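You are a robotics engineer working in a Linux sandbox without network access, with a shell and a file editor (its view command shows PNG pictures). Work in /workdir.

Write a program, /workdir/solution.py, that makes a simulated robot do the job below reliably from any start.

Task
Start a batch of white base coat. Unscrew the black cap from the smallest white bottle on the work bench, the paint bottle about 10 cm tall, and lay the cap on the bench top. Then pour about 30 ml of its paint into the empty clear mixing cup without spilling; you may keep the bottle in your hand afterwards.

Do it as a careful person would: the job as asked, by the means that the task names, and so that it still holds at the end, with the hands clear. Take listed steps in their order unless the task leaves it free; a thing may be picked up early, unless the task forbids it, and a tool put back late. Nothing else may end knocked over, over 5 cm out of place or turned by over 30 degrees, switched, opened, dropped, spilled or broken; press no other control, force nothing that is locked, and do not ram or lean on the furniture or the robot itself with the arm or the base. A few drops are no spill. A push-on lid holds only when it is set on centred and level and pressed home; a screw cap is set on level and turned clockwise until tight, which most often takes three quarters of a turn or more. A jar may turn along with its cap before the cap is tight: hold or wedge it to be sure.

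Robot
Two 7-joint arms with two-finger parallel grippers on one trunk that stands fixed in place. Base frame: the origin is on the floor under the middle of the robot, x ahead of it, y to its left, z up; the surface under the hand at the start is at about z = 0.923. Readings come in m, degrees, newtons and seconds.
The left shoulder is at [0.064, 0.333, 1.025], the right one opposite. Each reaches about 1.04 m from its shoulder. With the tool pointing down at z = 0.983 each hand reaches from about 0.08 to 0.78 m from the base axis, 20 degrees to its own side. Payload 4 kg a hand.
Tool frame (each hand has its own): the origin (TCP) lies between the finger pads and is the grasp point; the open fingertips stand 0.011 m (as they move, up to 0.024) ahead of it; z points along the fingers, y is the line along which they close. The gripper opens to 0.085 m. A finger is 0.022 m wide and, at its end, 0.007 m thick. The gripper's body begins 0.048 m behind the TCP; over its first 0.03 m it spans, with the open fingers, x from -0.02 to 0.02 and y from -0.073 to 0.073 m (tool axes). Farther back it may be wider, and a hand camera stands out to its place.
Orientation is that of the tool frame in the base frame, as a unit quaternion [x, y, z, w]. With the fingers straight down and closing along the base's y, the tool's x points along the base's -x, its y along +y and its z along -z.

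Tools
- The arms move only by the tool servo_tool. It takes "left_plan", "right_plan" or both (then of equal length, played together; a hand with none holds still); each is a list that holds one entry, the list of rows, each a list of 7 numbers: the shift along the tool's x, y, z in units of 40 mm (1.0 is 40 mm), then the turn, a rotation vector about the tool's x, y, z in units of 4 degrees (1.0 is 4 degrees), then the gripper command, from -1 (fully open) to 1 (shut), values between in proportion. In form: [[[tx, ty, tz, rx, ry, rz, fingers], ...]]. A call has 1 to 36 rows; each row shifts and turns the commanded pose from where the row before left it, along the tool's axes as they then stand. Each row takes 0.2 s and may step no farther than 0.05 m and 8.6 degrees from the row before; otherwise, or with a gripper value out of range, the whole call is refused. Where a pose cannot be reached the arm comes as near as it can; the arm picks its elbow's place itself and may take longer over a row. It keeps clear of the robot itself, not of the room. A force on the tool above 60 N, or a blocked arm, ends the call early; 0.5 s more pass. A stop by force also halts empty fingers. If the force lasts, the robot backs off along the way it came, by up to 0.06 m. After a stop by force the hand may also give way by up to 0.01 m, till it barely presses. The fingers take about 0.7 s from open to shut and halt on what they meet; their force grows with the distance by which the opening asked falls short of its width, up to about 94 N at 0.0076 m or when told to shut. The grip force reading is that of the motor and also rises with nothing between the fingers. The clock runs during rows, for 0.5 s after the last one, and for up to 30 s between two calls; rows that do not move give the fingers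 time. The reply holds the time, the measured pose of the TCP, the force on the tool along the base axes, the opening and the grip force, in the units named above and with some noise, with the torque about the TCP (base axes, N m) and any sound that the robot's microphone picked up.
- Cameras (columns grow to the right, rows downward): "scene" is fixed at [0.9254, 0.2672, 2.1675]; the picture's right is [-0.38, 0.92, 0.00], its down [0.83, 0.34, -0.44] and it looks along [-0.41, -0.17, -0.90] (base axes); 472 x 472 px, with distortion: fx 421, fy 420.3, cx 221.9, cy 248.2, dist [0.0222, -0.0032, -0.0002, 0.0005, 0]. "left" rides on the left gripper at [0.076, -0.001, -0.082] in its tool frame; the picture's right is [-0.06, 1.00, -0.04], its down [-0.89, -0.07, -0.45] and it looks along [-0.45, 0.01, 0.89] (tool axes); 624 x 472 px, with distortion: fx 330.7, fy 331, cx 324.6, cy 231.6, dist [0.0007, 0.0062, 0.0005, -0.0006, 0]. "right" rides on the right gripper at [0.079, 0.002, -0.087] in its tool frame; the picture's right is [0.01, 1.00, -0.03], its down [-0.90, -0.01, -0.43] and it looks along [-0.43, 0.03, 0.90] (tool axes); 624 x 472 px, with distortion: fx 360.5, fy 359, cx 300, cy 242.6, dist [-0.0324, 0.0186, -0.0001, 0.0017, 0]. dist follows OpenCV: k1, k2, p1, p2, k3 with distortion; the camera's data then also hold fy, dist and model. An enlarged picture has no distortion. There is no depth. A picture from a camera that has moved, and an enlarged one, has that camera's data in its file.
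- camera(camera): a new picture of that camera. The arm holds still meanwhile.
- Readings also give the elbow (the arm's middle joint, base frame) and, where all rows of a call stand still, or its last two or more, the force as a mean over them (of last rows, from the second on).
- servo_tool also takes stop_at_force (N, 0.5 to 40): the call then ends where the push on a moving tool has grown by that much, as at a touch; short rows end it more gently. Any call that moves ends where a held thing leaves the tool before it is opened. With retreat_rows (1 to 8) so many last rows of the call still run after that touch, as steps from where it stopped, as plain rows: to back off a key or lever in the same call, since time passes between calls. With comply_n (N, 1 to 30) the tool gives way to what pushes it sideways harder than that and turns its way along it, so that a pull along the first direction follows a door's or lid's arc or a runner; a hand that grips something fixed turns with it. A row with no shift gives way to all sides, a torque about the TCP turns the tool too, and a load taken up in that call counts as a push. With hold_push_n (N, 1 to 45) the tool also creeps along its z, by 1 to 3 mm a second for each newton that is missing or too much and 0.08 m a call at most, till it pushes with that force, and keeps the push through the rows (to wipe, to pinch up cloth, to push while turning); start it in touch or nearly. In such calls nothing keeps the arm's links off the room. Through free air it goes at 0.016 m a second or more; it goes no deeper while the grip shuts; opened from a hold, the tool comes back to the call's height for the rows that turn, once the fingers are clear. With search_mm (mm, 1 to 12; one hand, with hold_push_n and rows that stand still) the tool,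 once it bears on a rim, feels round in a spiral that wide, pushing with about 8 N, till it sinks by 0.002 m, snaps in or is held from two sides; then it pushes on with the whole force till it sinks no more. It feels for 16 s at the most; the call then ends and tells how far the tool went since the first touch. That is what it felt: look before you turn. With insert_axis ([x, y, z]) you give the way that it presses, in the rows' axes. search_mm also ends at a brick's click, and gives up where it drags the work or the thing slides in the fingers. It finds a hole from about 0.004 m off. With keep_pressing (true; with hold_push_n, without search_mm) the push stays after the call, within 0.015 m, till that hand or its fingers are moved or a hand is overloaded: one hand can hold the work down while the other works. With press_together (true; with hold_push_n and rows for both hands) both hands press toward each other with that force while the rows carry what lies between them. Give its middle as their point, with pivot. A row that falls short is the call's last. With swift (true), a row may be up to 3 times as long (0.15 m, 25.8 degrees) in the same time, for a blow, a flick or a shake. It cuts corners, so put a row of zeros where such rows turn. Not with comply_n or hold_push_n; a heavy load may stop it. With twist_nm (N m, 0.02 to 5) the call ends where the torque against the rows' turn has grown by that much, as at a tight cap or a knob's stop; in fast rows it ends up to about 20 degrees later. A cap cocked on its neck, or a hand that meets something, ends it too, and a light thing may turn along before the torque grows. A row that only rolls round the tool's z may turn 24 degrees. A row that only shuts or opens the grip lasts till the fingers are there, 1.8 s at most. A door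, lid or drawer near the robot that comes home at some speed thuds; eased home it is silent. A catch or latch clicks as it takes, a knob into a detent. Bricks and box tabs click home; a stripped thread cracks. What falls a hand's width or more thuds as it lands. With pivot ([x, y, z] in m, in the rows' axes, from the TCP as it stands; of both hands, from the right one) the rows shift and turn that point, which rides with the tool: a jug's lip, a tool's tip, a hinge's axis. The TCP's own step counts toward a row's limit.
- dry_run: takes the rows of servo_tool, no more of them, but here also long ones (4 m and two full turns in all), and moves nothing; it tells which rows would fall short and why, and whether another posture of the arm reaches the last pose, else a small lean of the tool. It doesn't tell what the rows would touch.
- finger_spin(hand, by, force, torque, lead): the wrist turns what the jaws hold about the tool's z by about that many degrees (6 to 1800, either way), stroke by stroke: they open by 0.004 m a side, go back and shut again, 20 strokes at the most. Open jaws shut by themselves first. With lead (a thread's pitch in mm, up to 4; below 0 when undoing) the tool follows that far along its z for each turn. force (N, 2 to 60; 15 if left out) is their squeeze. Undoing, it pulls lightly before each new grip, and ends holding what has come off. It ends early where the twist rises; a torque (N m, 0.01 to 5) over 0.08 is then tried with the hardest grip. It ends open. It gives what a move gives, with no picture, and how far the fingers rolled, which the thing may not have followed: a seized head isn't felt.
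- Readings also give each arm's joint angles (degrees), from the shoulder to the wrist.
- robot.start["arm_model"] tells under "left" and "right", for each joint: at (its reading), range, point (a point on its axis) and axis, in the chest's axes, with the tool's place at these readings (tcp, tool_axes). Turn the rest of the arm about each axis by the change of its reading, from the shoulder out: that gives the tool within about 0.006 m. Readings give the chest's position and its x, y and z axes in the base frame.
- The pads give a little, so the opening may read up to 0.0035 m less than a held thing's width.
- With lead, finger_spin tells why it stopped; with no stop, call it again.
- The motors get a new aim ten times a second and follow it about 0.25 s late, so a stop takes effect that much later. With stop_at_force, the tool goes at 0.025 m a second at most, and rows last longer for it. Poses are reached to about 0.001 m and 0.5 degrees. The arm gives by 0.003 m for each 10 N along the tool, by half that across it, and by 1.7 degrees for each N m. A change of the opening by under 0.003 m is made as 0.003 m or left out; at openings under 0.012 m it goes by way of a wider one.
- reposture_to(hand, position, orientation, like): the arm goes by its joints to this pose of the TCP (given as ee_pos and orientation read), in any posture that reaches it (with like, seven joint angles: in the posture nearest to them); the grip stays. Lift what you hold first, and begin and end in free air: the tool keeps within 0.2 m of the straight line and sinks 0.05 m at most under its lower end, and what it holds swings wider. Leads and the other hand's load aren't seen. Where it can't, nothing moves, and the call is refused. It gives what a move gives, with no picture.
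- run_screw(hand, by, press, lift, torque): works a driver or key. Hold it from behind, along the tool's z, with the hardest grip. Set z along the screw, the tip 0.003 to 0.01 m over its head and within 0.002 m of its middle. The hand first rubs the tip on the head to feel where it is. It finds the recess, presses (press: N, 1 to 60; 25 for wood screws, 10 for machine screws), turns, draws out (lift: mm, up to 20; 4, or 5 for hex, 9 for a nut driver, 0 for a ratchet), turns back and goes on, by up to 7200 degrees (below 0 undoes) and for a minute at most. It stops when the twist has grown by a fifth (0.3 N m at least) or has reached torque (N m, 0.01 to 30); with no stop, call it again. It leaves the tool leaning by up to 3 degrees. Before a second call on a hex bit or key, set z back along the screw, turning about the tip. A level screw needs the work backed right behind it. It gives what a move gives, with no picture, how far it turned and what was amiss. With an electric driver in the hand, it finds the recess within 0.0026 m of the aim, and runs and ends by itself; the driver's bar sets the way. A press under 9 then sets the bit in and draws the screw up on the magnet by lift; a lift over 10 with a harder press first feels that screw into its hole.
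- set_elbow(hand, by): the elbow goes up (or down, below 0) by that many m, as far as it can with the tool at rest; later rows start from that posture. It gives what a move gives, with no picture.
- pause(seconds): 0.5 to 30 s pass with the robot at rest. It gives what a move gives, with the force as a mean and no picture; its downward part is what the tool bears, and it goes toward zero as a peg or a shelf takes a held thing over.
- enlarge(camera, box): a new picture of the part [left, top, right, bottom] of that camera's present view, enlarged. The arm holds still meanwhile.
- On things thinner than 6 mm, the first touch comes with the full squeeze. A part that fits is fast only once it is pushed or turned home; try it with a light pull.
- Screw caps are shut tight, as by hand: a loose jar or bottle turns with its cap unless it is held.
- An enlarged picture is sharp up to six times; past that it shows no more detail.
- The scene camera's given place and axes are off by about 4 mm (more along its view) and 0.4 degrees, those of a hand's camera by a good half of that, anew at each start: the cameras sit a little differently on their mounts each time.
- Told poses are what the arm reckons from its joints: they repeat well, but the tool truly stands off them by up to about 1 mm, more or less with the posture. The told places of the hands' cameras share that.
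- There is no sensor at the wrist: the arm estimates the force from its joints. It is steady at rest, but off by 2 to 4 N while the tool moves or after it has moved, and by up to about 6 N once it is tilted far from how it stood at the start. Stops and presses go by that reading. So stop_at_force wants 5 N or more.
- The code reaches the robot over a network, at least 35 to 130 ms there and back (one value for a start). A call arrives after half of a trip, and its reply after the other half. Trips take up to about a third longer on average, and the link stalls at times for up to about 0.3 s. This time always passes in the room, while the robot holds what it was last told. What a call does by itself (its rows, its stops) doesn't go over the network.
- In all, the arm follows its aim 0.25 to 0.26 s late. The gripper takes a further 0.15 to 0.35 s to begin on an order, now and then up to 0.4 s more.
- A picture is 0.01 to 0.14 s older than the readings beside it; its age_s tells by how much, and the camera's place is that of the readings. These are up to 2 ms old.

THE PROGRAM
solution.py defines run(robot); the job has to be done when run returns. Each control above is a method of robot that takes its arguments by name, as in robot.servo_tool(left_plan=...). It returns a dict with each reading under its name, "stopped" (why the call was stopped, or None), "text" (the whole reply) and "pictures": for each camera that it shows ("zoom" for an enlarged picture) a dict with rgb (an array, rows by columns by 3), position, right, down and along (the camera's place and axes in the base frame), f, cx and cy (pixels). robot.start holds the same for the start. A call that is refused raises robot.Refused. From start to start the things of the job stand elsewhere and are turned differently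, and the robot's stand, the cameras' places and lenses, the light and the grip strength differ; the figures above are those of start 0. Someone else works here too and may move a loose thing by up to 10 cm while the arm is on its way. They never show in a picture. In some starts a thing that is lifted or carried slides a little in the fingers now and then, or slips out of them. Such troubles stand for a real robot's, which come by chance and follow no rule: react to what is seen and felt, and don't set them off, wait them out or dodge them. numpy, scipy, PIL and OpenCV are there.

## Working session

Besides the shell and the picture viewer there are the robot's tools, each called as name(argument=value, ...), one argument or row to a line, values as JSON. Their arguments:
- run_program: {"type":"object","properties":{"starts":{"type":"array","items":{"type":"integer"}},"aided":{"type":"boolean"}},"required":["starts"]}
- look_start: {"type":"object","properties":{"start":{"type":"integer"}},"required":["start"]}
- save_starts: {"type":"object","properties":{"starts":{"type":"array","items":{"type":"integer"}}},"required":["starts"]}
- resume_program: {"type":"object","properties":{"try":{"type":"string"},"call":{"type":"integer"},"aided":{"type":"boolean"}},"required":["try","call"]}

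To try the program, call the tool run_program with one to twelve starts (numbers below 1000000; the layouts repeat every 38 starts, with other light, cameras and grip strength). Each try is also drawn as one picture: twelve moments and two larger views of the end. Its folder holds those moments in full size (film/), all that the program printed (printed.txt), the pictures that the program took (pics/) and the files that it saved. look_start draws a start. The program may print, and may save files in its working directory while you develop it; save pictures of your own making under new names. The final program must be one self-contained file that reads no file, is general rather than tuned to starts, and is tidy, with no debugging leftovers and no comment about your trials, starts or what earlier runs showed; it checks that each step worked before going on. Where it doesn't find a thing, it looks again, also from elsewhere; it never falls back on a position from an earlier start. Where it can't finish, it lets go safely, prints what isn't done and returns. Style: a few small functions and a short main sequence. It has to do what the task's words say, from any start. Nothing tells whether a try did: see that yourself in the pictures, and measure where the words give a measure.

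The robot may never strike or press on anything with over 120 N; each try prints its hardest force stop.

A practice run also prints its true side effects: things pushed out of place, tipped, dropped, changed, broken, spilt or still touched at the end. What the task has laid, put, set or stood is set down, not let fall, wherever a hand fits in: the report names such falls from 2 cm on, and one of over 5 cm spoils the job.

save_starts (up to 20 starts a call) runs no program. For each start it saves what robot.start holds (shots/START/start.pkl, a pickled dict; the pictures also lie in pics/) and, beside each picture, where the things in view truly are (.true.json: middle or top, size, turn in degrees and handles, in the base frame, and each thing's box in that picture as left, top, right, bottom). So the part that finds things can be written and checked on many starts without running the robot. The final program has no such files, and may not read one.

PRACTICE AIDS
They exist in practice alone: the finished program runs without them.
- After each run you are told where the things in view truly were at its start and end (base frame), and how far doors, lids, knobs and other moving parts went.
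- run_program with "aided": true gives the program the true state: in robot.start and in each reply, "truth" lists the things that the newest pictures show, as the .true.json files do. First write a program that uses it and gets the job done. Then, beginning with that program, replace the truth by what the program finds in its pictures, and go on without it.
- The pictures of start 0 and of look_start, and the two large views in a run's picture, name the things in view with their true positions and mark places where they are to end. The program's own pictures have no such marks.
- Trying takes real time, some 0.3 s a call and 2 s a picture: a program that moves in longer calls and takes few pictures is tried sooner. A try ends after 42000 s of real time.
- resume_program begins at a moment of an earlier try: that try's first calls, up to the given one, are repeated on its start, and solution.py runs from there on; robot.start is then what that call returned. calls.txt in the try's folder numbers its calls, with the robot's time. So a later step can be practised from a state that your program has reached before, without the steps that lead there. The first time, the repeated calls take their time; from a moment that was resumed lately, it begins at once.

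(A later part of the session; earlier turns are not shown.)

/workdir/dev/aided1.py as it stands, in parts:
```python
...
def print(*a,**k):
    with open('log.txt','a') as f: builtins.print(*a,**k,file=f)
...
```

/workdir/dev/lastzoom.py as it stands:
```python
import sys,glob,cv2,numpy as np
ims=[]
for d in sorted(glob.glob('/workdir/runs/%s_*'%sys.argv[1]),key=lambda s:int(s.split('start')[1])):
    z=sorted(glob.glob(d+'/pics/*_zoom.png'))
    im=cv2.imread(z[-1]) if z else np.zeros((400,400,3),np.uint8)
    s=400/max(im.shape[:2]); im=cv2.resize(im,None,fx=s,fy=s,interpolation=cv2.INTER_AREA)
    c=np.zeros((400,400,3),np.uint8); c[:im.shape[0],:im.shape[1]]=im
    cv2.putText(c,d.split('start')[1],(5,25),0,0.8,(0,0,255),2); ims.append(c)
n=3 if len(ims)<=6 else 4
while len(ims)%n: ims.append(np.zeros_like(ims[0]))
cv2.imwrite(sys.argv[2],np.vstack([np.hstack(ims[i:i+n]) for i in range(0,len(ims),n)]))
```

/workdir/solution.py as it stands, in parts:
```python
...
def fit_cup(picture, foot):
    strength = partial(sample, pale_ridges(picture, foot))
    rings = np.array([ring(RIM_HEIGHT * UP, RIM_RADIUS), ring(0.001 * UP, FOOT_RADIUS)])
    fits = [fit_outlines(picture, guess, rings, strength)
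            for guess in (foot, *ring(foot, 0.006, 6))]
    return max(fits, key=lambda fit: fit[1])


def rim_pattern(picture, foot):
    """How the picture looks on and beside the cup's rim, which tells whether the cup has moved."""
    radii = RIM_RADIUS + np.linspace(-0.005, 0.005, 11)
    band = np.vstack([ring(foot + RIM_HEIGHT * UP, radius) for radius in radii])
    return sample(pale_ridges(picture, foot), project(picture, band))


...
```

run_program(
  starts=[19746,79243,136079,986100,920341,741101,137834,221513,687704,581814,23960,854765],
)

```text
start 19746: the program ran to its end; ended at 254 s after 132 calls; force stops 0; side effects: none; picture: runs/053_start19746/film.png
truly, at the start (base frame, m): white paint bottle middle [0.424, 0.132, 0.972], turned -67.0 degrees; work bench top top [0.606, -0.06, 0.924], turned 83.0 degrees; mixing cup middle [0.752, -0.11, 0.965], turned 120.0 degrees; bottle cap middle [0.424, 0.132, 1.016], turned -67.0 degrees; bottle cap middle [0.626, -0.083, 1.083], turned 53.0 degrees; cotton swab middle [0.4, -0.131, 0.926], turned -157.0 degrees; bottle cap middle [0.598, -0.282, 1.12], turned 76.0 degrees; gloss clear bottle middle [0.626, -0.083, 1.007], turned 53.0 degrees; nitrile glove middle [0.47, 0.358, 0.935]; bottle cap middle [0.538, -0.328, 1.016], turned 97.0 degrees; reducer bottle middle [0.598, -0.282, 1.025], turned 76.0 degrees; candy paint bottle middle [0.538, -0.328, 0.972], turned 97.0 degrees; paper towel middle [0.351, -0.402, 0.935], its own corners [[0.446, -0.466, 0.931], [0.425, -0.326, 0.928], [0.256, -0.332, 0.925], [0.28, -0.482, 0.924]], 82% lying open
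truly, at the end (base frame, m): white paint bottle middle [0.753, -0.12, 1.258], turned -105.0 degrees; work bench top top [0.606, -0.06, 0.924], turned 83.0 degrees; mixing cup middle [0.752, -0.11, 0.965], turned 120.0 degrees; paper slip middle [0.68, 0.193, 0.927], its own corners [[0.705, 0.179, 0.926], [0.677, 0.222, 0.926], [0.654, 0.207, 0.926], [0.682, 0.164, 0.926]], 100% lying open; cup lid middle [0.68, 0.193, 0.927], turned 83.0 degrees; gloss clear bottle middle [0.626, -0.083, 1.007], turned 53.0 degrees; bottle cap middle [0.626, -0.083, 1.083], turned 53.0 degrees; bottle cap middle [0.598, -0.282, 1.12], turned 76.0 degrees; nitrile glove middle [0.665, 0.353, 0.935]; reducer bottle middle [0.598, -0.282, 1.025], turned 76.0 degrees; bottle cap middle [0.36, 0.06, 0.932], turned -111.0 degrees; cotton swab middle [0.4, -0.131, 0.926], turned -157.0 degrees; bottle cap middle [0.538, -0.328, 1.016], turned 97.0 degrees; nitrile glove middle [0.47, 0.358, 0.935]; candy paint bottle middle [0.538, -0.328, 0.972], turned 97.0 degrees
truly, parts that move: right glasses arm turns from 84 (shut) to 0 (open) degrees: -0 at the start, -0 to -0 on the way, -0 at the end
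Done: the cap lies on the bench and the cup holds 29 ml.

start 79243: the program ran to its end; ended at 223 s after 115 calls; force stops 0; side effects: none; picture: runs/053_start79243/film.png
truly, at the start (base frame, m): white paint bottle middle [0.75, -0.106, 0.959], turned 180.0 degrees; work bench top top [0.927, 0.164, 0.911], turned -87.0 degrees; mixing cup middle [0.719, 0.087, 0.952], turned 146.0 degrees
truly, at the end (base frame, m): white paint bottle middle [0.719, 0.093, 1.238], turned -113.0 degrees; work bench top top [0.927, 0.164, 0.911], turned -87.0 degrees; mixing cup middle [0.719, 0.087, 0.952], turned 146.0 degrees; bottle cap middle [0.665, -0.091, 0.919], turned 55.0 degrees; bottle cap middle [0.899, 0.185, 1.07], turned -101.0 degrees; paper slip middle [0.897, -0.097, 0.914], its own corners [[0.869, -0.087, 0.913], [0.905, -0.125, 0.913], [0.925, -0.106, 0.913], [0.89, -0.068, 0.913]], 100% lying open; cup lid middle [0.897, -0.097, 0.914], turned -87.0 degrees; gloss clear bottle middle [0.899, 0.185, 0.994], turned -101.0 degrees; nitrile glove middle [0.938, -0.252, 0.922]; bottle cap middle [0.899, 0.396, 1.107], turned -141.0 degrees; reducer bottle middle [0.899, 0.396, 1.012], turned -141.0 degrees
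Done: the cap lies on the bench and the cup holds 29 ml.

start 136079: the program ran to its end; ended at 240 s after 129 calls; force stops 0; side effects: none; picture: runs/053_start136079/film.png
truly, at the start (base frame, m): white paint bottle middle [0.433, 0.042, 0.971], turned -40.0 degrees; work bench top top [0.648, -0.088, 0.923], turned 94.0 degrees; mixing cup middle [0.817, -0.081, 0.964], turned -95.0 degrees; bottle cap middle [0.433, 0.042, 1.015], turned -40.0 degrees; cotton swab middle [0.416, -0.185, 0.925], turned 165.0 degrees; nitrile glove middle [0.44, 0.299, 0.934]; bottle cap middle [0.681, -0.092, 1.082], turned 108.0 degrees; gloss clear bottle middle [0.681, -0.092, 1.006], turned 108.0 degrees; bottle cap middle [0.697, -0.304, 1.119], turned 58.0 degrees; masking film roll middle [0.384, 0.451, 0.933], turned 162.0 degrees; bottle cap middle [0.618, -0.374, 1.015], turned 78.0 degrees; reducer bottle middle [0.697, -0.304, 1.024], turned 58.0 degrees; nitrile glove middle [0.633, 0.328, 0.934]; paper slip middle [0.675, 0.173, 0.926], its own corners [[0.703, 0.164, 0.925], [0.668, 0.202, 0.925], [0.647, 0.182, 0.925], [0.683, 0.145, 0.925]], 100% lying open; candy paint bottle middle [0.618, -0.374, 0.971], turned 78.0 degrees; cup lid middle [0.675, 0.173, 0.926], turned 94.0 degrees
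truly, at the end (base frame, m): white paint bottle middle [0.825, -0.07, 1.252], turned -33.0 degrees; work bench top top [0.648, -0.088, 0.923], turned 94.0 degrees; mixing cup middle [0.817, -0.081, 0.964], turned -95.0 degrees; bottle cap middle [0.697, -0.304, 1.119], turned 58.0 degrees; bottle cap middle [0.618, -0.374, 1.015], turned 78.0 degrees; reducer bottle middle [0.697, -0.304, 1.024], turned 58.0 degrees; candy paint bottle middle [0.618, -0.374, 0.971], turned 78.0 degrees; bottle cap middle [0.681, -0.092, 1.082], turned 108.0 degrees; gloss clear bottle middle [0.681, -0.092, 1.006], turned 108.0 degrees; cotton swab middle [0.416, -0.185, 0.925], turned 165.0 degrees; sanding pad middle [0.673, -0.456, 0.925], turned 176.0 degrees; paper towel middle [0.457, -0.47, 0.934], its own corners [[0.562, -0.516, 0.93], [0.517, -0.382, 0.927], [0.351, -0.418, 0.924], [0.401, -0.562, 0.923]], 82% lying open; bottle cap middle [0.481, -0.021, 0.931], turned 167.0 degrees; right glasses arm middle [0.461, -0.569, 0.929], turned to -0.0 degrees (shut 84.0, open 0.0); paper slip middle [0.675, 0.173, 0.926], its own corners [[0.703, 0.164, 0.925], [0.668, 0.202, 0.925], [0.647, 0.182, 0.925], [0.683, 0.145, 0.925]], 100% lying open; cup lid middle [0.675, 0.173, 0.926], turned 94.0 degrees
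truly, parts that move: right glasses arm turns from 84 (shut) to 0 (open) degrees: -0 at the start, -0 to -0 on the way, -0 at the end
Done: the cap lies on the bench and the cup holds 31 ml.

start 986100: the program ran to its end; ended at 257 s after 132 calls; force stops 0; side effects: none; picture: runs/053_start986100/film.png
truly, at the start (base frame, m): white paint bottle middle [0.422, -0.179, 0.971], turned -167.0 degrees; work bench top top [0.569, 0.144, 0.923], turned -90.0 degrees; mixing cup middle [0.388, -0.031, 0.964], turned -59.0 degrees; bottle cap middle [0.544, 0.173, 1.082], turned -120.0 degrees; bottle cap middle [0.422, -0.179, 1.015], turned -167.0 degrees; gloss clear bottle middle [0.544, 0.173, 1.006], turned -120.0 degrees; nitrile glove middle [0.557, -0.273, 0.933]; paper slip middle [0.525, -0.116, 0.926], its own corners [[0.497, -0.105, 0.925], [0.53, -0.145, 0.925], [0.552, -0.127, 0.925], [0.519, -0.087, 0.925]], 100% lying open; cup lid middle [0.525, -0.116, 0.926], turned -90.0 degrees; bottle cap middle [0.537, 0.386, 1.119], turned -74.0 degrees; tracing pad middle [0.531, -0.544, 0.961], turned -81.0 degrees; sketch pad middle [0.538, -0.556, 0.972], turned -83.0 degrees; plastic bag middle [0.305, -0.621, 0.956]; wrapped panel pack middle [0.529, -0.544, 0.94], turned -84.0 degrees; reducer bottle middle [0.537, 0.386, 1.024], turned -74.0 degrees; stir stick middle [0.626, -0.558, 0.982], turned -93.0 degrees
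truly, at the end (base frame, m): white paint bottle middle [0.391, -0.022, 1.258], turned -123.0 degrees; work bench top top [0.569, 0.144, 0.923], turned -90.0 degrees; mixing cup middle [0.388, -0.031, 0.964], turned -59.0 degrees; paper slip middle [0.525, -0.116, 0.926], its own corners [[0.497, -0.105, 0.925], [0.53, -0.145, 0.925], [0.552, -0.127, 0.925], [0.519, -0.087, 0.925]], 100% lying open; cup lid middle [0.525, -0.116, 0.926], turned -90.0 degrees; nitrile glove middle [0.557, -0.273, 0.933]; bottle cap middle [0.544, 0.173, 1.082], turned -120.0 degrees; bottle cap middle [0.441, 0.06, 0.931], turned 116.0 degrees; gloss clear bottle middle [0.544, 0.173, 1.006], turned -120.0 degrees; tracing pad middle [0.531, -0.544, 0.961], turned -81.0 degrees; sketch pad middle [0.538, -0.556, 0.972], turned -83.0 degrees; wrapped panel pack middle [0.529, -0.544, 0.94], turned -84.0 degrees; nitrile glove middle [0.751, -0.256, 0.934]; plastic bag middle [0.305, -0.621, 0.956]; stir stick middle [0.626, -0.558, 0.982], turned -93.0 degrees; bottle cap middle [0.537, 0.386, 1.119], turned -74.0 degrees
Done: the cap lies on the bench and the cup holds 30 ml.

start 920341: the program ran to its end; ended at 252 s after 129 calls; force stops 0; side effects: none; picture: runs/053_start920341/film.png
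truly, at the start (base frame, m): white paint bottle middle [0.587, -0.161, 0.968], turned -117.0 degrees; work bench top top [0.575, 0.058, 0.92], turned -95.0 degrees; mixing cup middle [0.624, 0.077, 0.961], turned 58.0 degrees; bottle cap middle [0.536, 0.076, 1.079], turned -46.0 degrees; gloss clear bottle middle [0.536, 0.076, 1.003], turned -46.0 degrees; bottle cap middle [0.554, 0.288, 1.116], turned -119.0 degrees; bottle cap middle [0.587, -0.161, 1.012], turned -117.0 degrees; paper slip middle [0.512, -0.197, 0.923], its own corners [[0.485, -0.184, 0.922], [0.515, -0.226, 0.922], [0.538, -0.21, 0.922], [0.508, -0.168, 0.922]], 100% lying open; cup lid middle [0.512, -0.197, 0.923], turned -95.0 degrees; reducer bottle middle [0.554, 0.288, 1.021], turned -119.0 degrees; nitrile glove middle [0.532, -0.356, 0.93]; bottle cap middle [0.635, 0.329, 1.012], turned -105.0 degrees
truly, at the end (base frame, m): white paint bottle middle [0.633, 0.075, 1.255], turned -113.0 degrees; mixing cup middle [0.624, 0.077, 0.961], turned 58.0 degrees; bottle cap middle [0.554, 0.288, 1.116], turned -119.0 degrees; reducer bottle middle [0.554, 0.288, 1.021], turned -119.0 degrees; bottle cap middle [0.536, 0.076, 1.079], turned -46.0 degrees; bottle cap middle [0.635, 0.329, 1.012], turned -105.0 degrees; gloss clear bottle middle [0.536, 0.076, 1.003], turned -46.0 degrees; candy paint bottle middle [0.635, 0.329, 0.968], turned -105.0 degrees; sanding pad middle [0.603, 0.432, 0.922], turned -48.0 degrees; cotton swab middle [0.717, 0.193, 0.921], turned -34.0 degrees; bottle cap middle [0.421, -0.019, 0.928], turned -148.0 degrees; light towel middle [0.588, 0.653, 0.927], its own corners [[0.436, 0.743, 0.922], [0.557, 0.511, 0.921], [0.753, 0.567, 0.921], [0.648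, 0.796, 0.932]], 52% lying open; paper slip middle [0.512, -0.197, 0.923], its own corners [[0.485, -0.184, 0.922], [0.515, -0.226, 0.922], [0.538, -0.21, 0.922], [0.508, -0.168, 0.922]], 100% lying open; cup lid middle [0.512, -0.197, 0.923], turned -95.0 degrees; paper towel middle [0.818, 0.409, 0.93], its own corners [[0.721, 0.47, 0.927], [0.747, 0.33, 0.924], [0.915, 0.343, 0.92], [0.886, 0.492, 0.92]], 82% lying open
Done: the cap lies on the bench and the cup holds 29 ml.

start 741101: the program ran to its end; ended at 246 s after 129 calls; force stops 0; side effects: none; picture: runs/053_start741101/film.png
truly, at the start (base frame, m): white paint bottle middle [0.477, -0.259, 0.96], turned 163.0 degrees; work bench top top [0.589, 0.118, 0.912], turned -90.0 degrees; mixing cup middle [0.417, 0.132, 0.953], turned -150.0 degrees; bottle cap middle [0.564, 0.148, 1.071], turned -137.0 degrees; bottle cap middle [0.477, -0.259, 1.004], turned 163.0 degrees; gloss clear bottle middle [0.564, 0.148, 0.995], turned -137.0 degrees; bottle cap middle [0.561, 0.339, 1.108], turned -63.0 degrees; paper slip middle [0.548, -0.142, 0.915], its own corners [[0.52, -0.131, 0.914], [0.554, -0.171, 0.914], [0.575, -0.153, 0.914], [0.541, -0.113, 0.914]], 100% lying open; cup lid middle [0.548, -0.142, 0.915], turned -90.0 degrees; nitrile glove middle [0.581, -0.299, 0.923]; reducer bottle middle [0.561, 0.339, 1.013], turned -63.0 degrees; plastic bag middle [0.333, -0.65, 0.946]; tracing pad middle [0.558, -0.571, 0.951], turned -81.0 degrees; sketch pad middle [0.566, -0.581, 0.961], turned -83.0 degrees; wrapped panel pack middle [0.556, -0.571, 0.93], turned -84.0 degrees
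truly, at the end (base frame, m): white paint bottle middle [0.419, 0.143, 1.244], turned -141.0 degrees; work bench top top [0.589, 0.118, 0.912], turned -90.0 degrees; mixing cup middle [0.417, 0.132, 0.953], turned -150.0 degrees; bottle cap middle [0.399, -0.059, 0.92], turned 48.0 degrees; paper slip middle [0.548, -0.142, 0.915], its own corners [[0.52, -0.131, 0.914], [0.554, -0.171, 0.914], [0.575, -0.153, 0.914], [0.541, -0.113, 0.914]], 100% lying open; cup lid middle [0.548, -0.142, 0.915], turned -90.0 degrees; bottle cap middle [0.564, 0.148, 1.071], turned -137.0 degrees; gloss clear bottle middle [0.564, 0.148, 0.995], turned -137.0 degrees; bottle cap middle [0.561, 0.339, 1.108], turned -63.0 degrees; nitrile glove middle [0.581, -0.299, 0.923]; reducer bottle middle [0.561, 0.339, 1.013], turned -63.0 degrees; bottle cap middle [0.634, 0.384, 1.004], turned -142.0 degrees; candy paint bottle middle [0.634, 0.384, 0.96], turned -142.0 degrees; nitrile glove middle [0.776, -0.281, 0.923]
Done: the cap lies on the bench and the cup holds 30 ml.

start 137834: the program ran to its end; ended at 218 s after 109 calls; force stops 0; side effects: none; picture: runs/053_start137834/film.png
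truly, at the start (base frame, m): white paint bottle middle [0.744, -0.212, 0.978], turned -164.0 degrees; work bench top top [0.55, 0.103, 0.929], turned -91.0 degrees; mixing cup middle [0.382, -0.096, 0.97], turned 42.0 degrees; bottle cap middle [0.515, 0.112, 1.088], turned -75.0 degrees; gloss clear bottle middle [0.515, 0.112, 1.012], turned -75.0 degrees; nitrile glove middle [0.535, -0.313, 0.94]; paper slip middle [0.504, -0.156, 0.932], its own corners [[0.476, -0.145, 0.931], [0.509, -0.185, 0.931], [0.531, -0.167, 0.931], [0.498, -0.127, 0.931]], 100% lying open; cup lid middle [0.504, -0.156, 0.933], turned -91.0 degrees; bottle cap middle [0.514, 0.335, 1.125], turned -124.0 degrees; reducer bottle middle [0.514, 0.335, 1.031], turned -124.0 degrees; tracing pad middle [0.508, -0.585, 0.965], turned -82.0 degrees; sketch pad middle [0.514, -0.595, 0.975], turned -84.0 degrees; wrapped panel pack middle [0.505, -0.585, 0.946], turned -85.0 degrees; bottle cap middle [0.744, -0.212, 1.021], turned -164.0 degrees
truly, at the end (base frame, m): white paint bottle middle [0.373, -0.087, 1.249], turned -110.0 degrees; work bench top top [0.55, 0.103, 0.929], turned -91.0 degrees; mixing cup middle [0.382, -0.096, 0.97], turned 42.0 degrees; nitrile glove middle [0.535, -0.313, 0.94]; paper slip middle [0.504, -0.156, 0.932], its own corners [[0.476, -0.145, 0.931], [0.509, -0.185, 0.931], [0.531, -0.167, 0.931], [0.498, -0.127, 0.931]], 100% lying open; cup lid middle [0.504, -0.156, 0.933], turned -91.0 degrees; bottle cap middle [0.515, 0.112, 1.088], turned -75.0 degrees; bottle cap middle [0.499, -0.041, 0.938], turned 80.0 degrees; gloss clear bottle middle [0.515, 0.112, 1.012], turned -75.0 degrees; tracing pad middle [0.508, -0.585, 0.965], turned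 -82.0 degrees; sketch pad middle [0.514, -0.595, 0.975], turned -84.0 degrees; wrapped panel pack middle [0.505, -0.585, 0.946], turned -85.0 degrees; plastic bag middle [0.281, -0.661, 0.963]; nitrile glove middle [0.73, -0.298, 0.941]; stir stick middle [0.598, -0.599, 0.984], turned -94.0 degrees
Done: the cap lies on the bench and the cup holds 32 ml.

start 221513: the program ran to its end; ended at 251 s after 132 calls; force stops 0; side effects: none; picture: runs/053_start221513/film.png
truly, at the start (base frame, m): white paint bottle middle [0.406, -0.072, 0.967], turned -107.0 degrees; work bench top top [0.589, 0.099, 0.919], turned -86.0 degrees; mixing cup middle [0.727, 0.096, 0.96], turned 54.0 degrees; bottle cap middle [0.406, -0.072, 1.011], turned -107.0 degrees; bottle cap middle [0.565, 0.121, 1.078], turned -99.0 degrees; bottle cap middle [0.534, 0.328, 1.115], turned -75.0 degrees; gloss clear bottle middle [0.565, 0.121, 1.002], turned -99.0 degrees; reducer bottle middle [0.534, 0.328, 1.02], turned -75.0 degrees; paper slip middle [0.565, -0.163, 0.922], its own corners [[0.537, -0.154, 0.921], [0.573, -0.191, 0.921], [0.593, -0.171, 0.921], [0.557, -0.134, 0.921]], 100% lying open; cup lid middle [0.565, -0.163, 0.922], turned -86.0 degrees; bottle cap middle [0.623, 0.375, 1.011], turned -90.0 degrees; nitrile glove middle [0.609, -0.317, 0.93]; sanding pad middle [0.505, 0.437, 0.921], turned 3.0 degrees; candy paint bottle middle [0.623, 0.375, 0.967], turned -90.0 degrees
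truly, at the end (base frame, m): white paint bottle middle [0.729, 0.103, 1.253], turned -69.0 degrees; work bench top top [0.589, 0.099, 0.919], turned -86.0 degrees; mixing cup middle [0.727, 0.096, 0.96], turned 54.0 degrees; paper slip middle [0.565, -0.163, 0.922], its own corners [[0.537, -0.154, 0.921], [0.573, -0.191, 0.921], [0.593, -0.171, 0.921], [0.557, -0.134, 0.921]], 100% lying open; cup lid middle [0.565, -0.163, 0.922], turned -86.0 degrees; bottle cap middle [0.565, 0.121, 1.078], turned -99.0 degrees; gloss clear bottle middle [0.565, 0.121, 1.002], turned -99.0 degrees; nitrile glove middle [0.802, -0.285, 0.93]; nitrile glove middle [0.609, -0.317, 0.93]; bottle cap middle [0.379, 0.02, 0.927], turned 109.0 degrees; cotton swab middle [0.841, 0.238, 0.92], turned 21.0 degrees; bottle cap middle [0.623, 0.375, 1.011], turned -90.0 degrees; reducer bottle middle [0.534, 0.328, 1.02], turned -75.0 degrees; candy paint bottle middle [0.623, 0.375, 0.967], turned -90.0 degrees; masking film roll middle [0.86, -0.437, 0.927], turned -18.0 degrees
Done: the cap lies on the bench and the cup holds 29 ml.

start 687704: the program ran to its end; ended at 219 s after 121 calls; force stops 0; side effects: none; picture: runs/053_start687704/film.png
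truly, at the start (base frame, m): white paint bottle middle [0.446, -0.19, 0.971], turned -76.0 degrees; work bench top top [0.56, 0.095, 0.923], turned -89.0 degrees; mixing cup middle [0.386, 0.114, 0.964], turned -34.0 degrees; bottle cap middle [0.518, 0.115, 1.082], turned -130.0 degrees; bottle cap middle [0.446, -0.19, 1.015], turned -76.0 degrees; gloss clear bottle middle [0.518, 0.115, 1.006], turned -130.0 degrees; bottle cap middle [0.523, 0.32, 1.119], turned -52.0 degrees; paper slip middle [0.522, -0.165, 0.926], its own corners [[0.494, -0.155, 0.925], [0.529, -0.194, 0.925], [0.55, -0.175, 0.925], [0.516, -0.136, 0.925]], 100% lying open; cup lid middle [0.522, -0.165, 0.926], turned -89.0 degrees; reducer bottle middle [0.523, 0.32, 1.024], turned -52.0 degrees; nitrile glove middle [0.558, -0.321, 0.933]; bottle cap middle [0.598, 0.387, 1.015], turned -101.0 degrees
truly, at the end (base frame, m): white paint bottle middle [0.388, 0.122, 1.248], turned -38.0 degrees; work bench top top [0.56, 0.095, 0.923], turned -89.0 degrees; mixing cup middle [0.386, 0.114, 0.964], turned -34.0 degrees; bottle cap middle [0.359, -0.1, 0.931], turned 159.0 degrees; paper slip middle [0.522, -0.165, 0.926], its own corners [[0.494, -0.155, 0.925], [0.529, -0.194, 0.925], [0.55, -0.175, 0.925], [0.516, -0.136, 0.925]], 100% lying open; cup lid middle [0.522, -0.165, 0.926], turned -89.0 degrees; bottle cap middle [0.518, 0.115, 1.082], turned -130.0 degrees; gloss clear bottle middle [0.518, 0.115, 1.006], turned -130.0 degrees; bottle cap middle [0.523, 0.32, 1.119], turned -52.0 degrees; nitrile glove middle [0.558, -0.321, 0.933]; reducer bottle middle [0.523, 0.32, 1.024], turned -52.0 degrees; bottle cap middle [0.598, 0.387, 1.015], turned -101.0 degrees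; nitrile glove middle [0.752, -0.3, 0.934]; candy paint bottle middle [0.598, 0.387, 0.971], turned -101.0 degrees
Done: the cap lies on the bench and the cup holds 31 ml.

start 581814: the program ran to its end; ended at 240 s after 132 calls; force stops 0; side effects: none; picture: runs/053_start581814/film.png
truly, at the start (base frame, m): white paint bottle middle [0.588, -0.023, 0.965], turned -61.0 degrees; work bench top top [0.76, 0.166, 0.917], turned -96.0 degrees; mixing cup middle [0.746, 0.017, 0.958], turned 15.0 degrees; bottle cap middle [0.588, -0.023, 1.009], turned -61.0 degrees; bottle cap middle [0.724, 0.2, 1.076], turned -149.0 degrees; gloss clear bottle middle [0.724, 0.2, 1.0], turned -149.0 degrees
truly, at the end (base frame, m): white paint bottle middle [0.737, 0.01, 1.251], turned 37.0 degrees; work bench top top [0.76, 0.166, 0.917], turned -96.0 degrees; mixing cup middle [0.746, 0.017, 0.958], turned 15.0 degrees; nitrile glove middle [0.706, -0.247, 0.927]; paper slip middle [0.69, -0.088, 0.92], its own corners [[0.663, -0.074, 0.919], [0.692, -0.117, 0.919], [0.716, -0.101, 0.919], [0.687, -0.058, 0.919]], 100% lying open; cup lid middle [0.69, -0.088, 0.92], turned -96.0 degrees; nitrile glove middle [0.901, -0.251, 0.928]; bottle cap middle [0.724, 0.2, 1.076], turned -149.0 degrees; gloss clear bottle middle [0.724, 0.2, 1.0], turned -149.0 degrees; bottle cap middle [0.463, -0.026, 0.925], turned 165.0 degrees; masking film roll middle [0.93, -0.41, 0.926], turned -28.0 degrees; tracing pad middle [0.653, -0.515, 0.954], turned -87.0 degrees; sketch pad middle [0.659, -0.527, 0.965], turned -89.0 degrees; stir stick middle [0.744, -0.538, 0.974], turned -99.0 degrees; wrapped panel pack middle [0.651, -0.515, 0.934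], turned -90.0 degrees; bottle cap middle [0.764, 0.391, 1.113], turned -124.0 degrees
Done: the cap lies on the bench and the cup holds 29 ml.

start 23960: the program ran to its end; ended at 248 s after 132 calls; force stops 0; side effects: none; picture: runs/053_start23960/film.png
truly, at the start (base frame, m): white paint bottle middle [0.588, -0.129, 0.973], turned -46.0 degrees; work bench top top [0.727, 0.138, 0.925], turned -87.0 degrees; mixing cup middle [0.53, 0.13, 0.966], turned -25.0 degrees; bottle cap middle [0.588, -0.129, 1.017], turned -46.0 degrees; bottle cap middle [0.701, 0.16, 1.084], turned -138.0 degrees; gloss clear bottle middle [0.701, 0.16, 1.008], turned -138.0 degrees; bottle cap middle [0.671, 0.374, 1.121], turned -102.0 degrees
truly, at the end (base frame, m): white paint bottle middle [0.528, 0.139, 1.257], turned 24.0 degrees; work bench top top [0.727, 0.138, 0.925], turned -87.0 degrees; mixing cup middle [0.53, 0.13, 0.966], turned -25.0 degrees; bottle cap middle [0.48, -0.06, 0.933], turned -174.0 degrees; paper slip middle [0.698, -0.124, 0.928], its own corners [[0.67, -0.114, 0.927], [0.706, -0.152, 0.927], [0.726, -0.133, 0.927], [0.691, -0.095, 0.927]], 100% lying open; cup lid middle [0.698, -0.124, 0.928], turned -87.0 degrees; bottle cap middle [0.701, 0.16, 1.084], turned -138.0 degrees; gloss clear bottle middle [0.701, 0.16, 1.008], turned -138.0 degrees; bottle cap middle [0.671, 0.374, 1.121], turned -102.0 degrees; nitrile glove middle [0.74, -0.278, 0.936]; reducer bottle middle [0.671, 0.374, 1.026], turned -102.0 degrees; bottle cap middle [0.756, 0.409, 1.017], turned -146.0 degrees; candy paint bottle middle [0.756, 0.409, 0.973], turned -146.0 degrees
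Done: the cap lies on the bench and the cup holds 30 ml.

start 854765: the program ran to its end; ended at 246 s after 128 calls; force stops 0; side effects: none; picture: runs/053_start854765/film.png
truly, at the start (base frame, m): white paint bottle middle [0.385, -0.03, 0.976], turned -12.0 degrees; work bench top top [0.6, 0.08, 0.927], turned -90.0 degrees; mixing cup middle [0.4, -0.128, 0.969], turned 121.0 degrees; bottle cap middle [0.565, 0.088, 1.086], turned -64.0 degrees; bottle cap middle [0.385, -0.03, 1.019], turned -12.0 degrees; gloss clear bottle middle [0.565, 0.088, 1.01], turned -64.0 degrees; bottle cap middle [0.577, 0.306, 1.123], turned -99.0 degrees; reducer bottle middle [0.577, 0.306, 1.029], turned -99.0 degrees; paper slip middle [0.555, -0.179, 0.93], its own corners [[0.527, -0.168, 0.93], [0.56, -0.208, 0.93], [0.582, -0.19, 0.93], [0.549, -0.15, 0.93]], 100% lying open; cup lid middle [0.555, -0.179, 0.931], turned -90.0 degrees; nitrile glove middle [0.586, -0.336, 0.938]; bottle cap middle [0.651, 0.347, 1.019], turned -110.0 degrees
truly, at the end (base frame, m): white paint bottle middle [0.401, -0.117, 1.263], turned -55.0 degrees; work bench top top [0.6, 0.08, 0.927], turned -90.0 degrees; mixing cup middle [0.4, -0.128, 0.969], turned 121.0 degrees; nitrile glove middle [0.586, -0.336, 0.938]; paper slip middle [0.555, -0.179, 0.93], its own corners [[0.527, -0.168, 0.93], [0.56, -0.208, 0.93], [0.582, -0.19, 0.93], [0.549, -0.15, 0.93]], 100% lying open; cup lid middle [0.555, -0.179, 0.931], turned -90.0 degrees; bottle cap middle [0.565, 0.088, 1.086], turned -64.0 degrees; bottle cap middle [0.367, 0.03, 0.936], turned 141.0 degrees; gloss clear bottle middle [0.565, 0.088, 1.01], turned -64.0 degrees; tracing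 pad middle [0.56, -0.609, 0.962], turned -82.0 degrees; plastic bag middle [0.335, -0.684, 0.961]; sketch pad middle [0.567, -0.62, 0.973], turned -84.0 degrees; wrapped panel pack middle [0.558, -0.607, 0.943], turned -84.0 degrees; stir stick middle [0.65, -0.623, 0.981], turned -94.0 degrees
Done: the cap lies on the bench and the cup holds 29 ml.
```

```bash
cd /workdir && cmp solution.py dev/final_052.py && python3 dev/lastzoom.py 053 dev/z053.png && python3 - <<'E'
import cv2,numpy as np
im=cv2.imread('/workdir/dev/z053.png'); cv2.imwrite('/workdir/dev/z053b.png',np.vstack([im[i*400:i*400+302] for i in range(3)]))
E
```

```text
(no output)
```

View /workdir/dev/z053b.png

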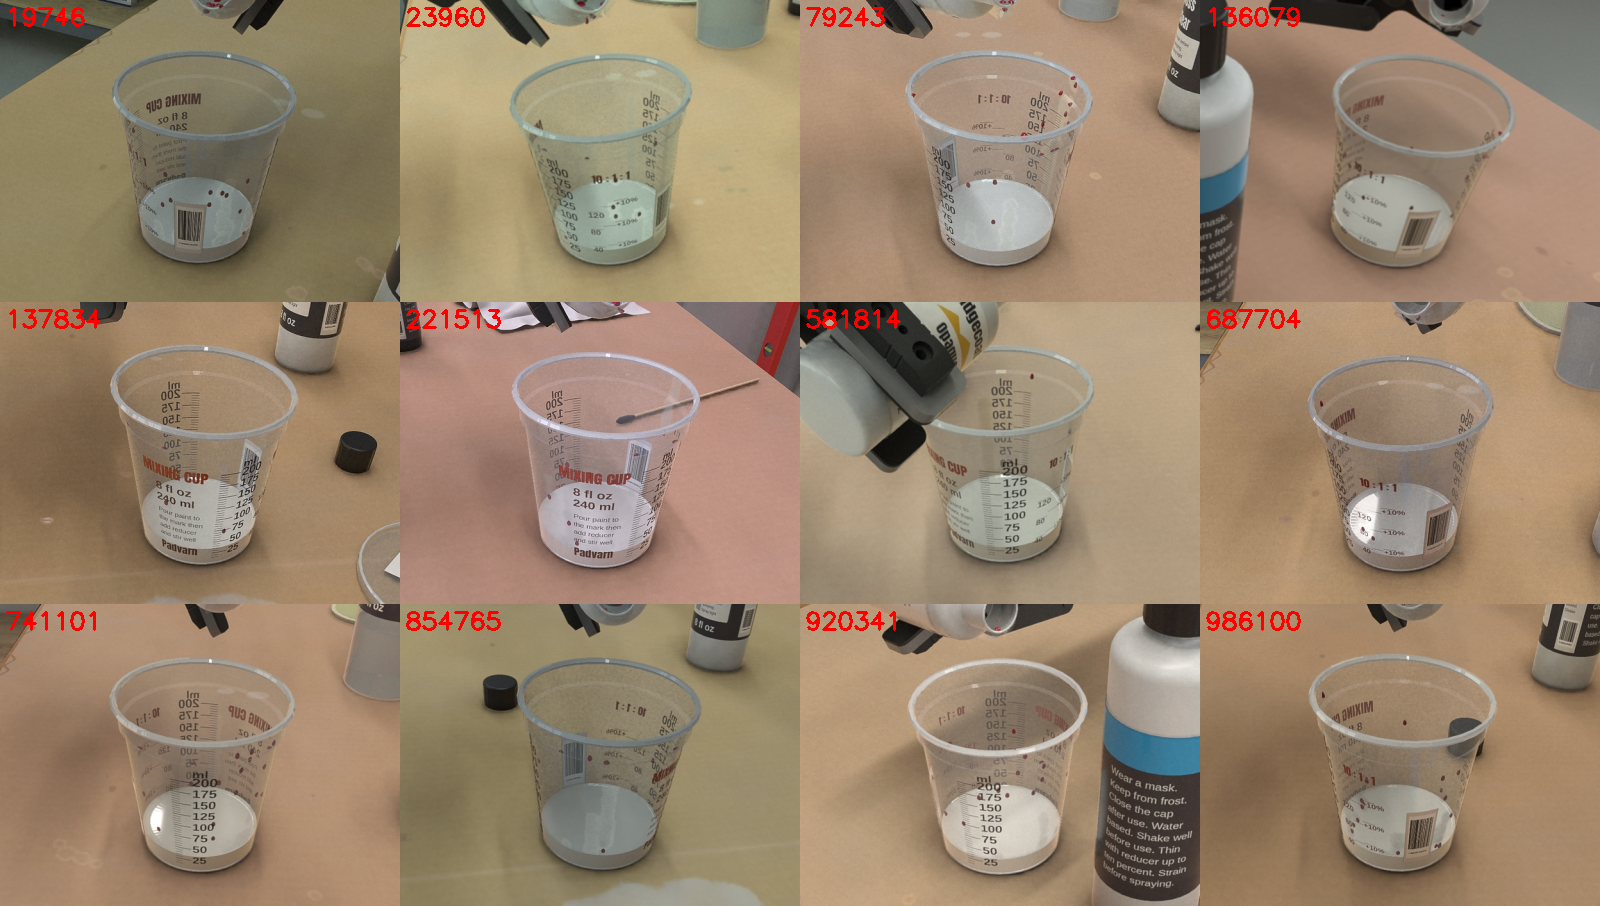

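```bash
cd /workdir && python3 - <<'E'
import glob,json,numpy as np,cv2,sys
sys.dont_write_bytecode=True
import solution as S
def load(f):
    j=json.load(open(f[:-4]+'.json')); p={k:(np.array(v) if isinstance(v,list) else v) for k,v in j.items()}
    p['rgb']=cv2.imread(f)[:,:,::-1].copy(); return p
d,true='runs/053_start581814',[0.746,0.017,0.917]
z=sorted(glob.glob(d+'/pics/*_zoom.png')); c,s=S.fit_cup(load(z[0]),np.array(true))
pats=[S.rim_pattern(load(f),c) for f in z]
print(s,[round(float(np.corrcoef(a,b)[0,1]),2) for a,b in zip(pats,pats[1:])])
E
```

```text
0.9277777777777778 [1.0, 0.87, 0.93, 0.86, 0.88, 0.91, 0.82, 0.91, 0.62, 0.84, 0.97, 0.79, 0.94, 0.85, 0.97, 0.9]
```

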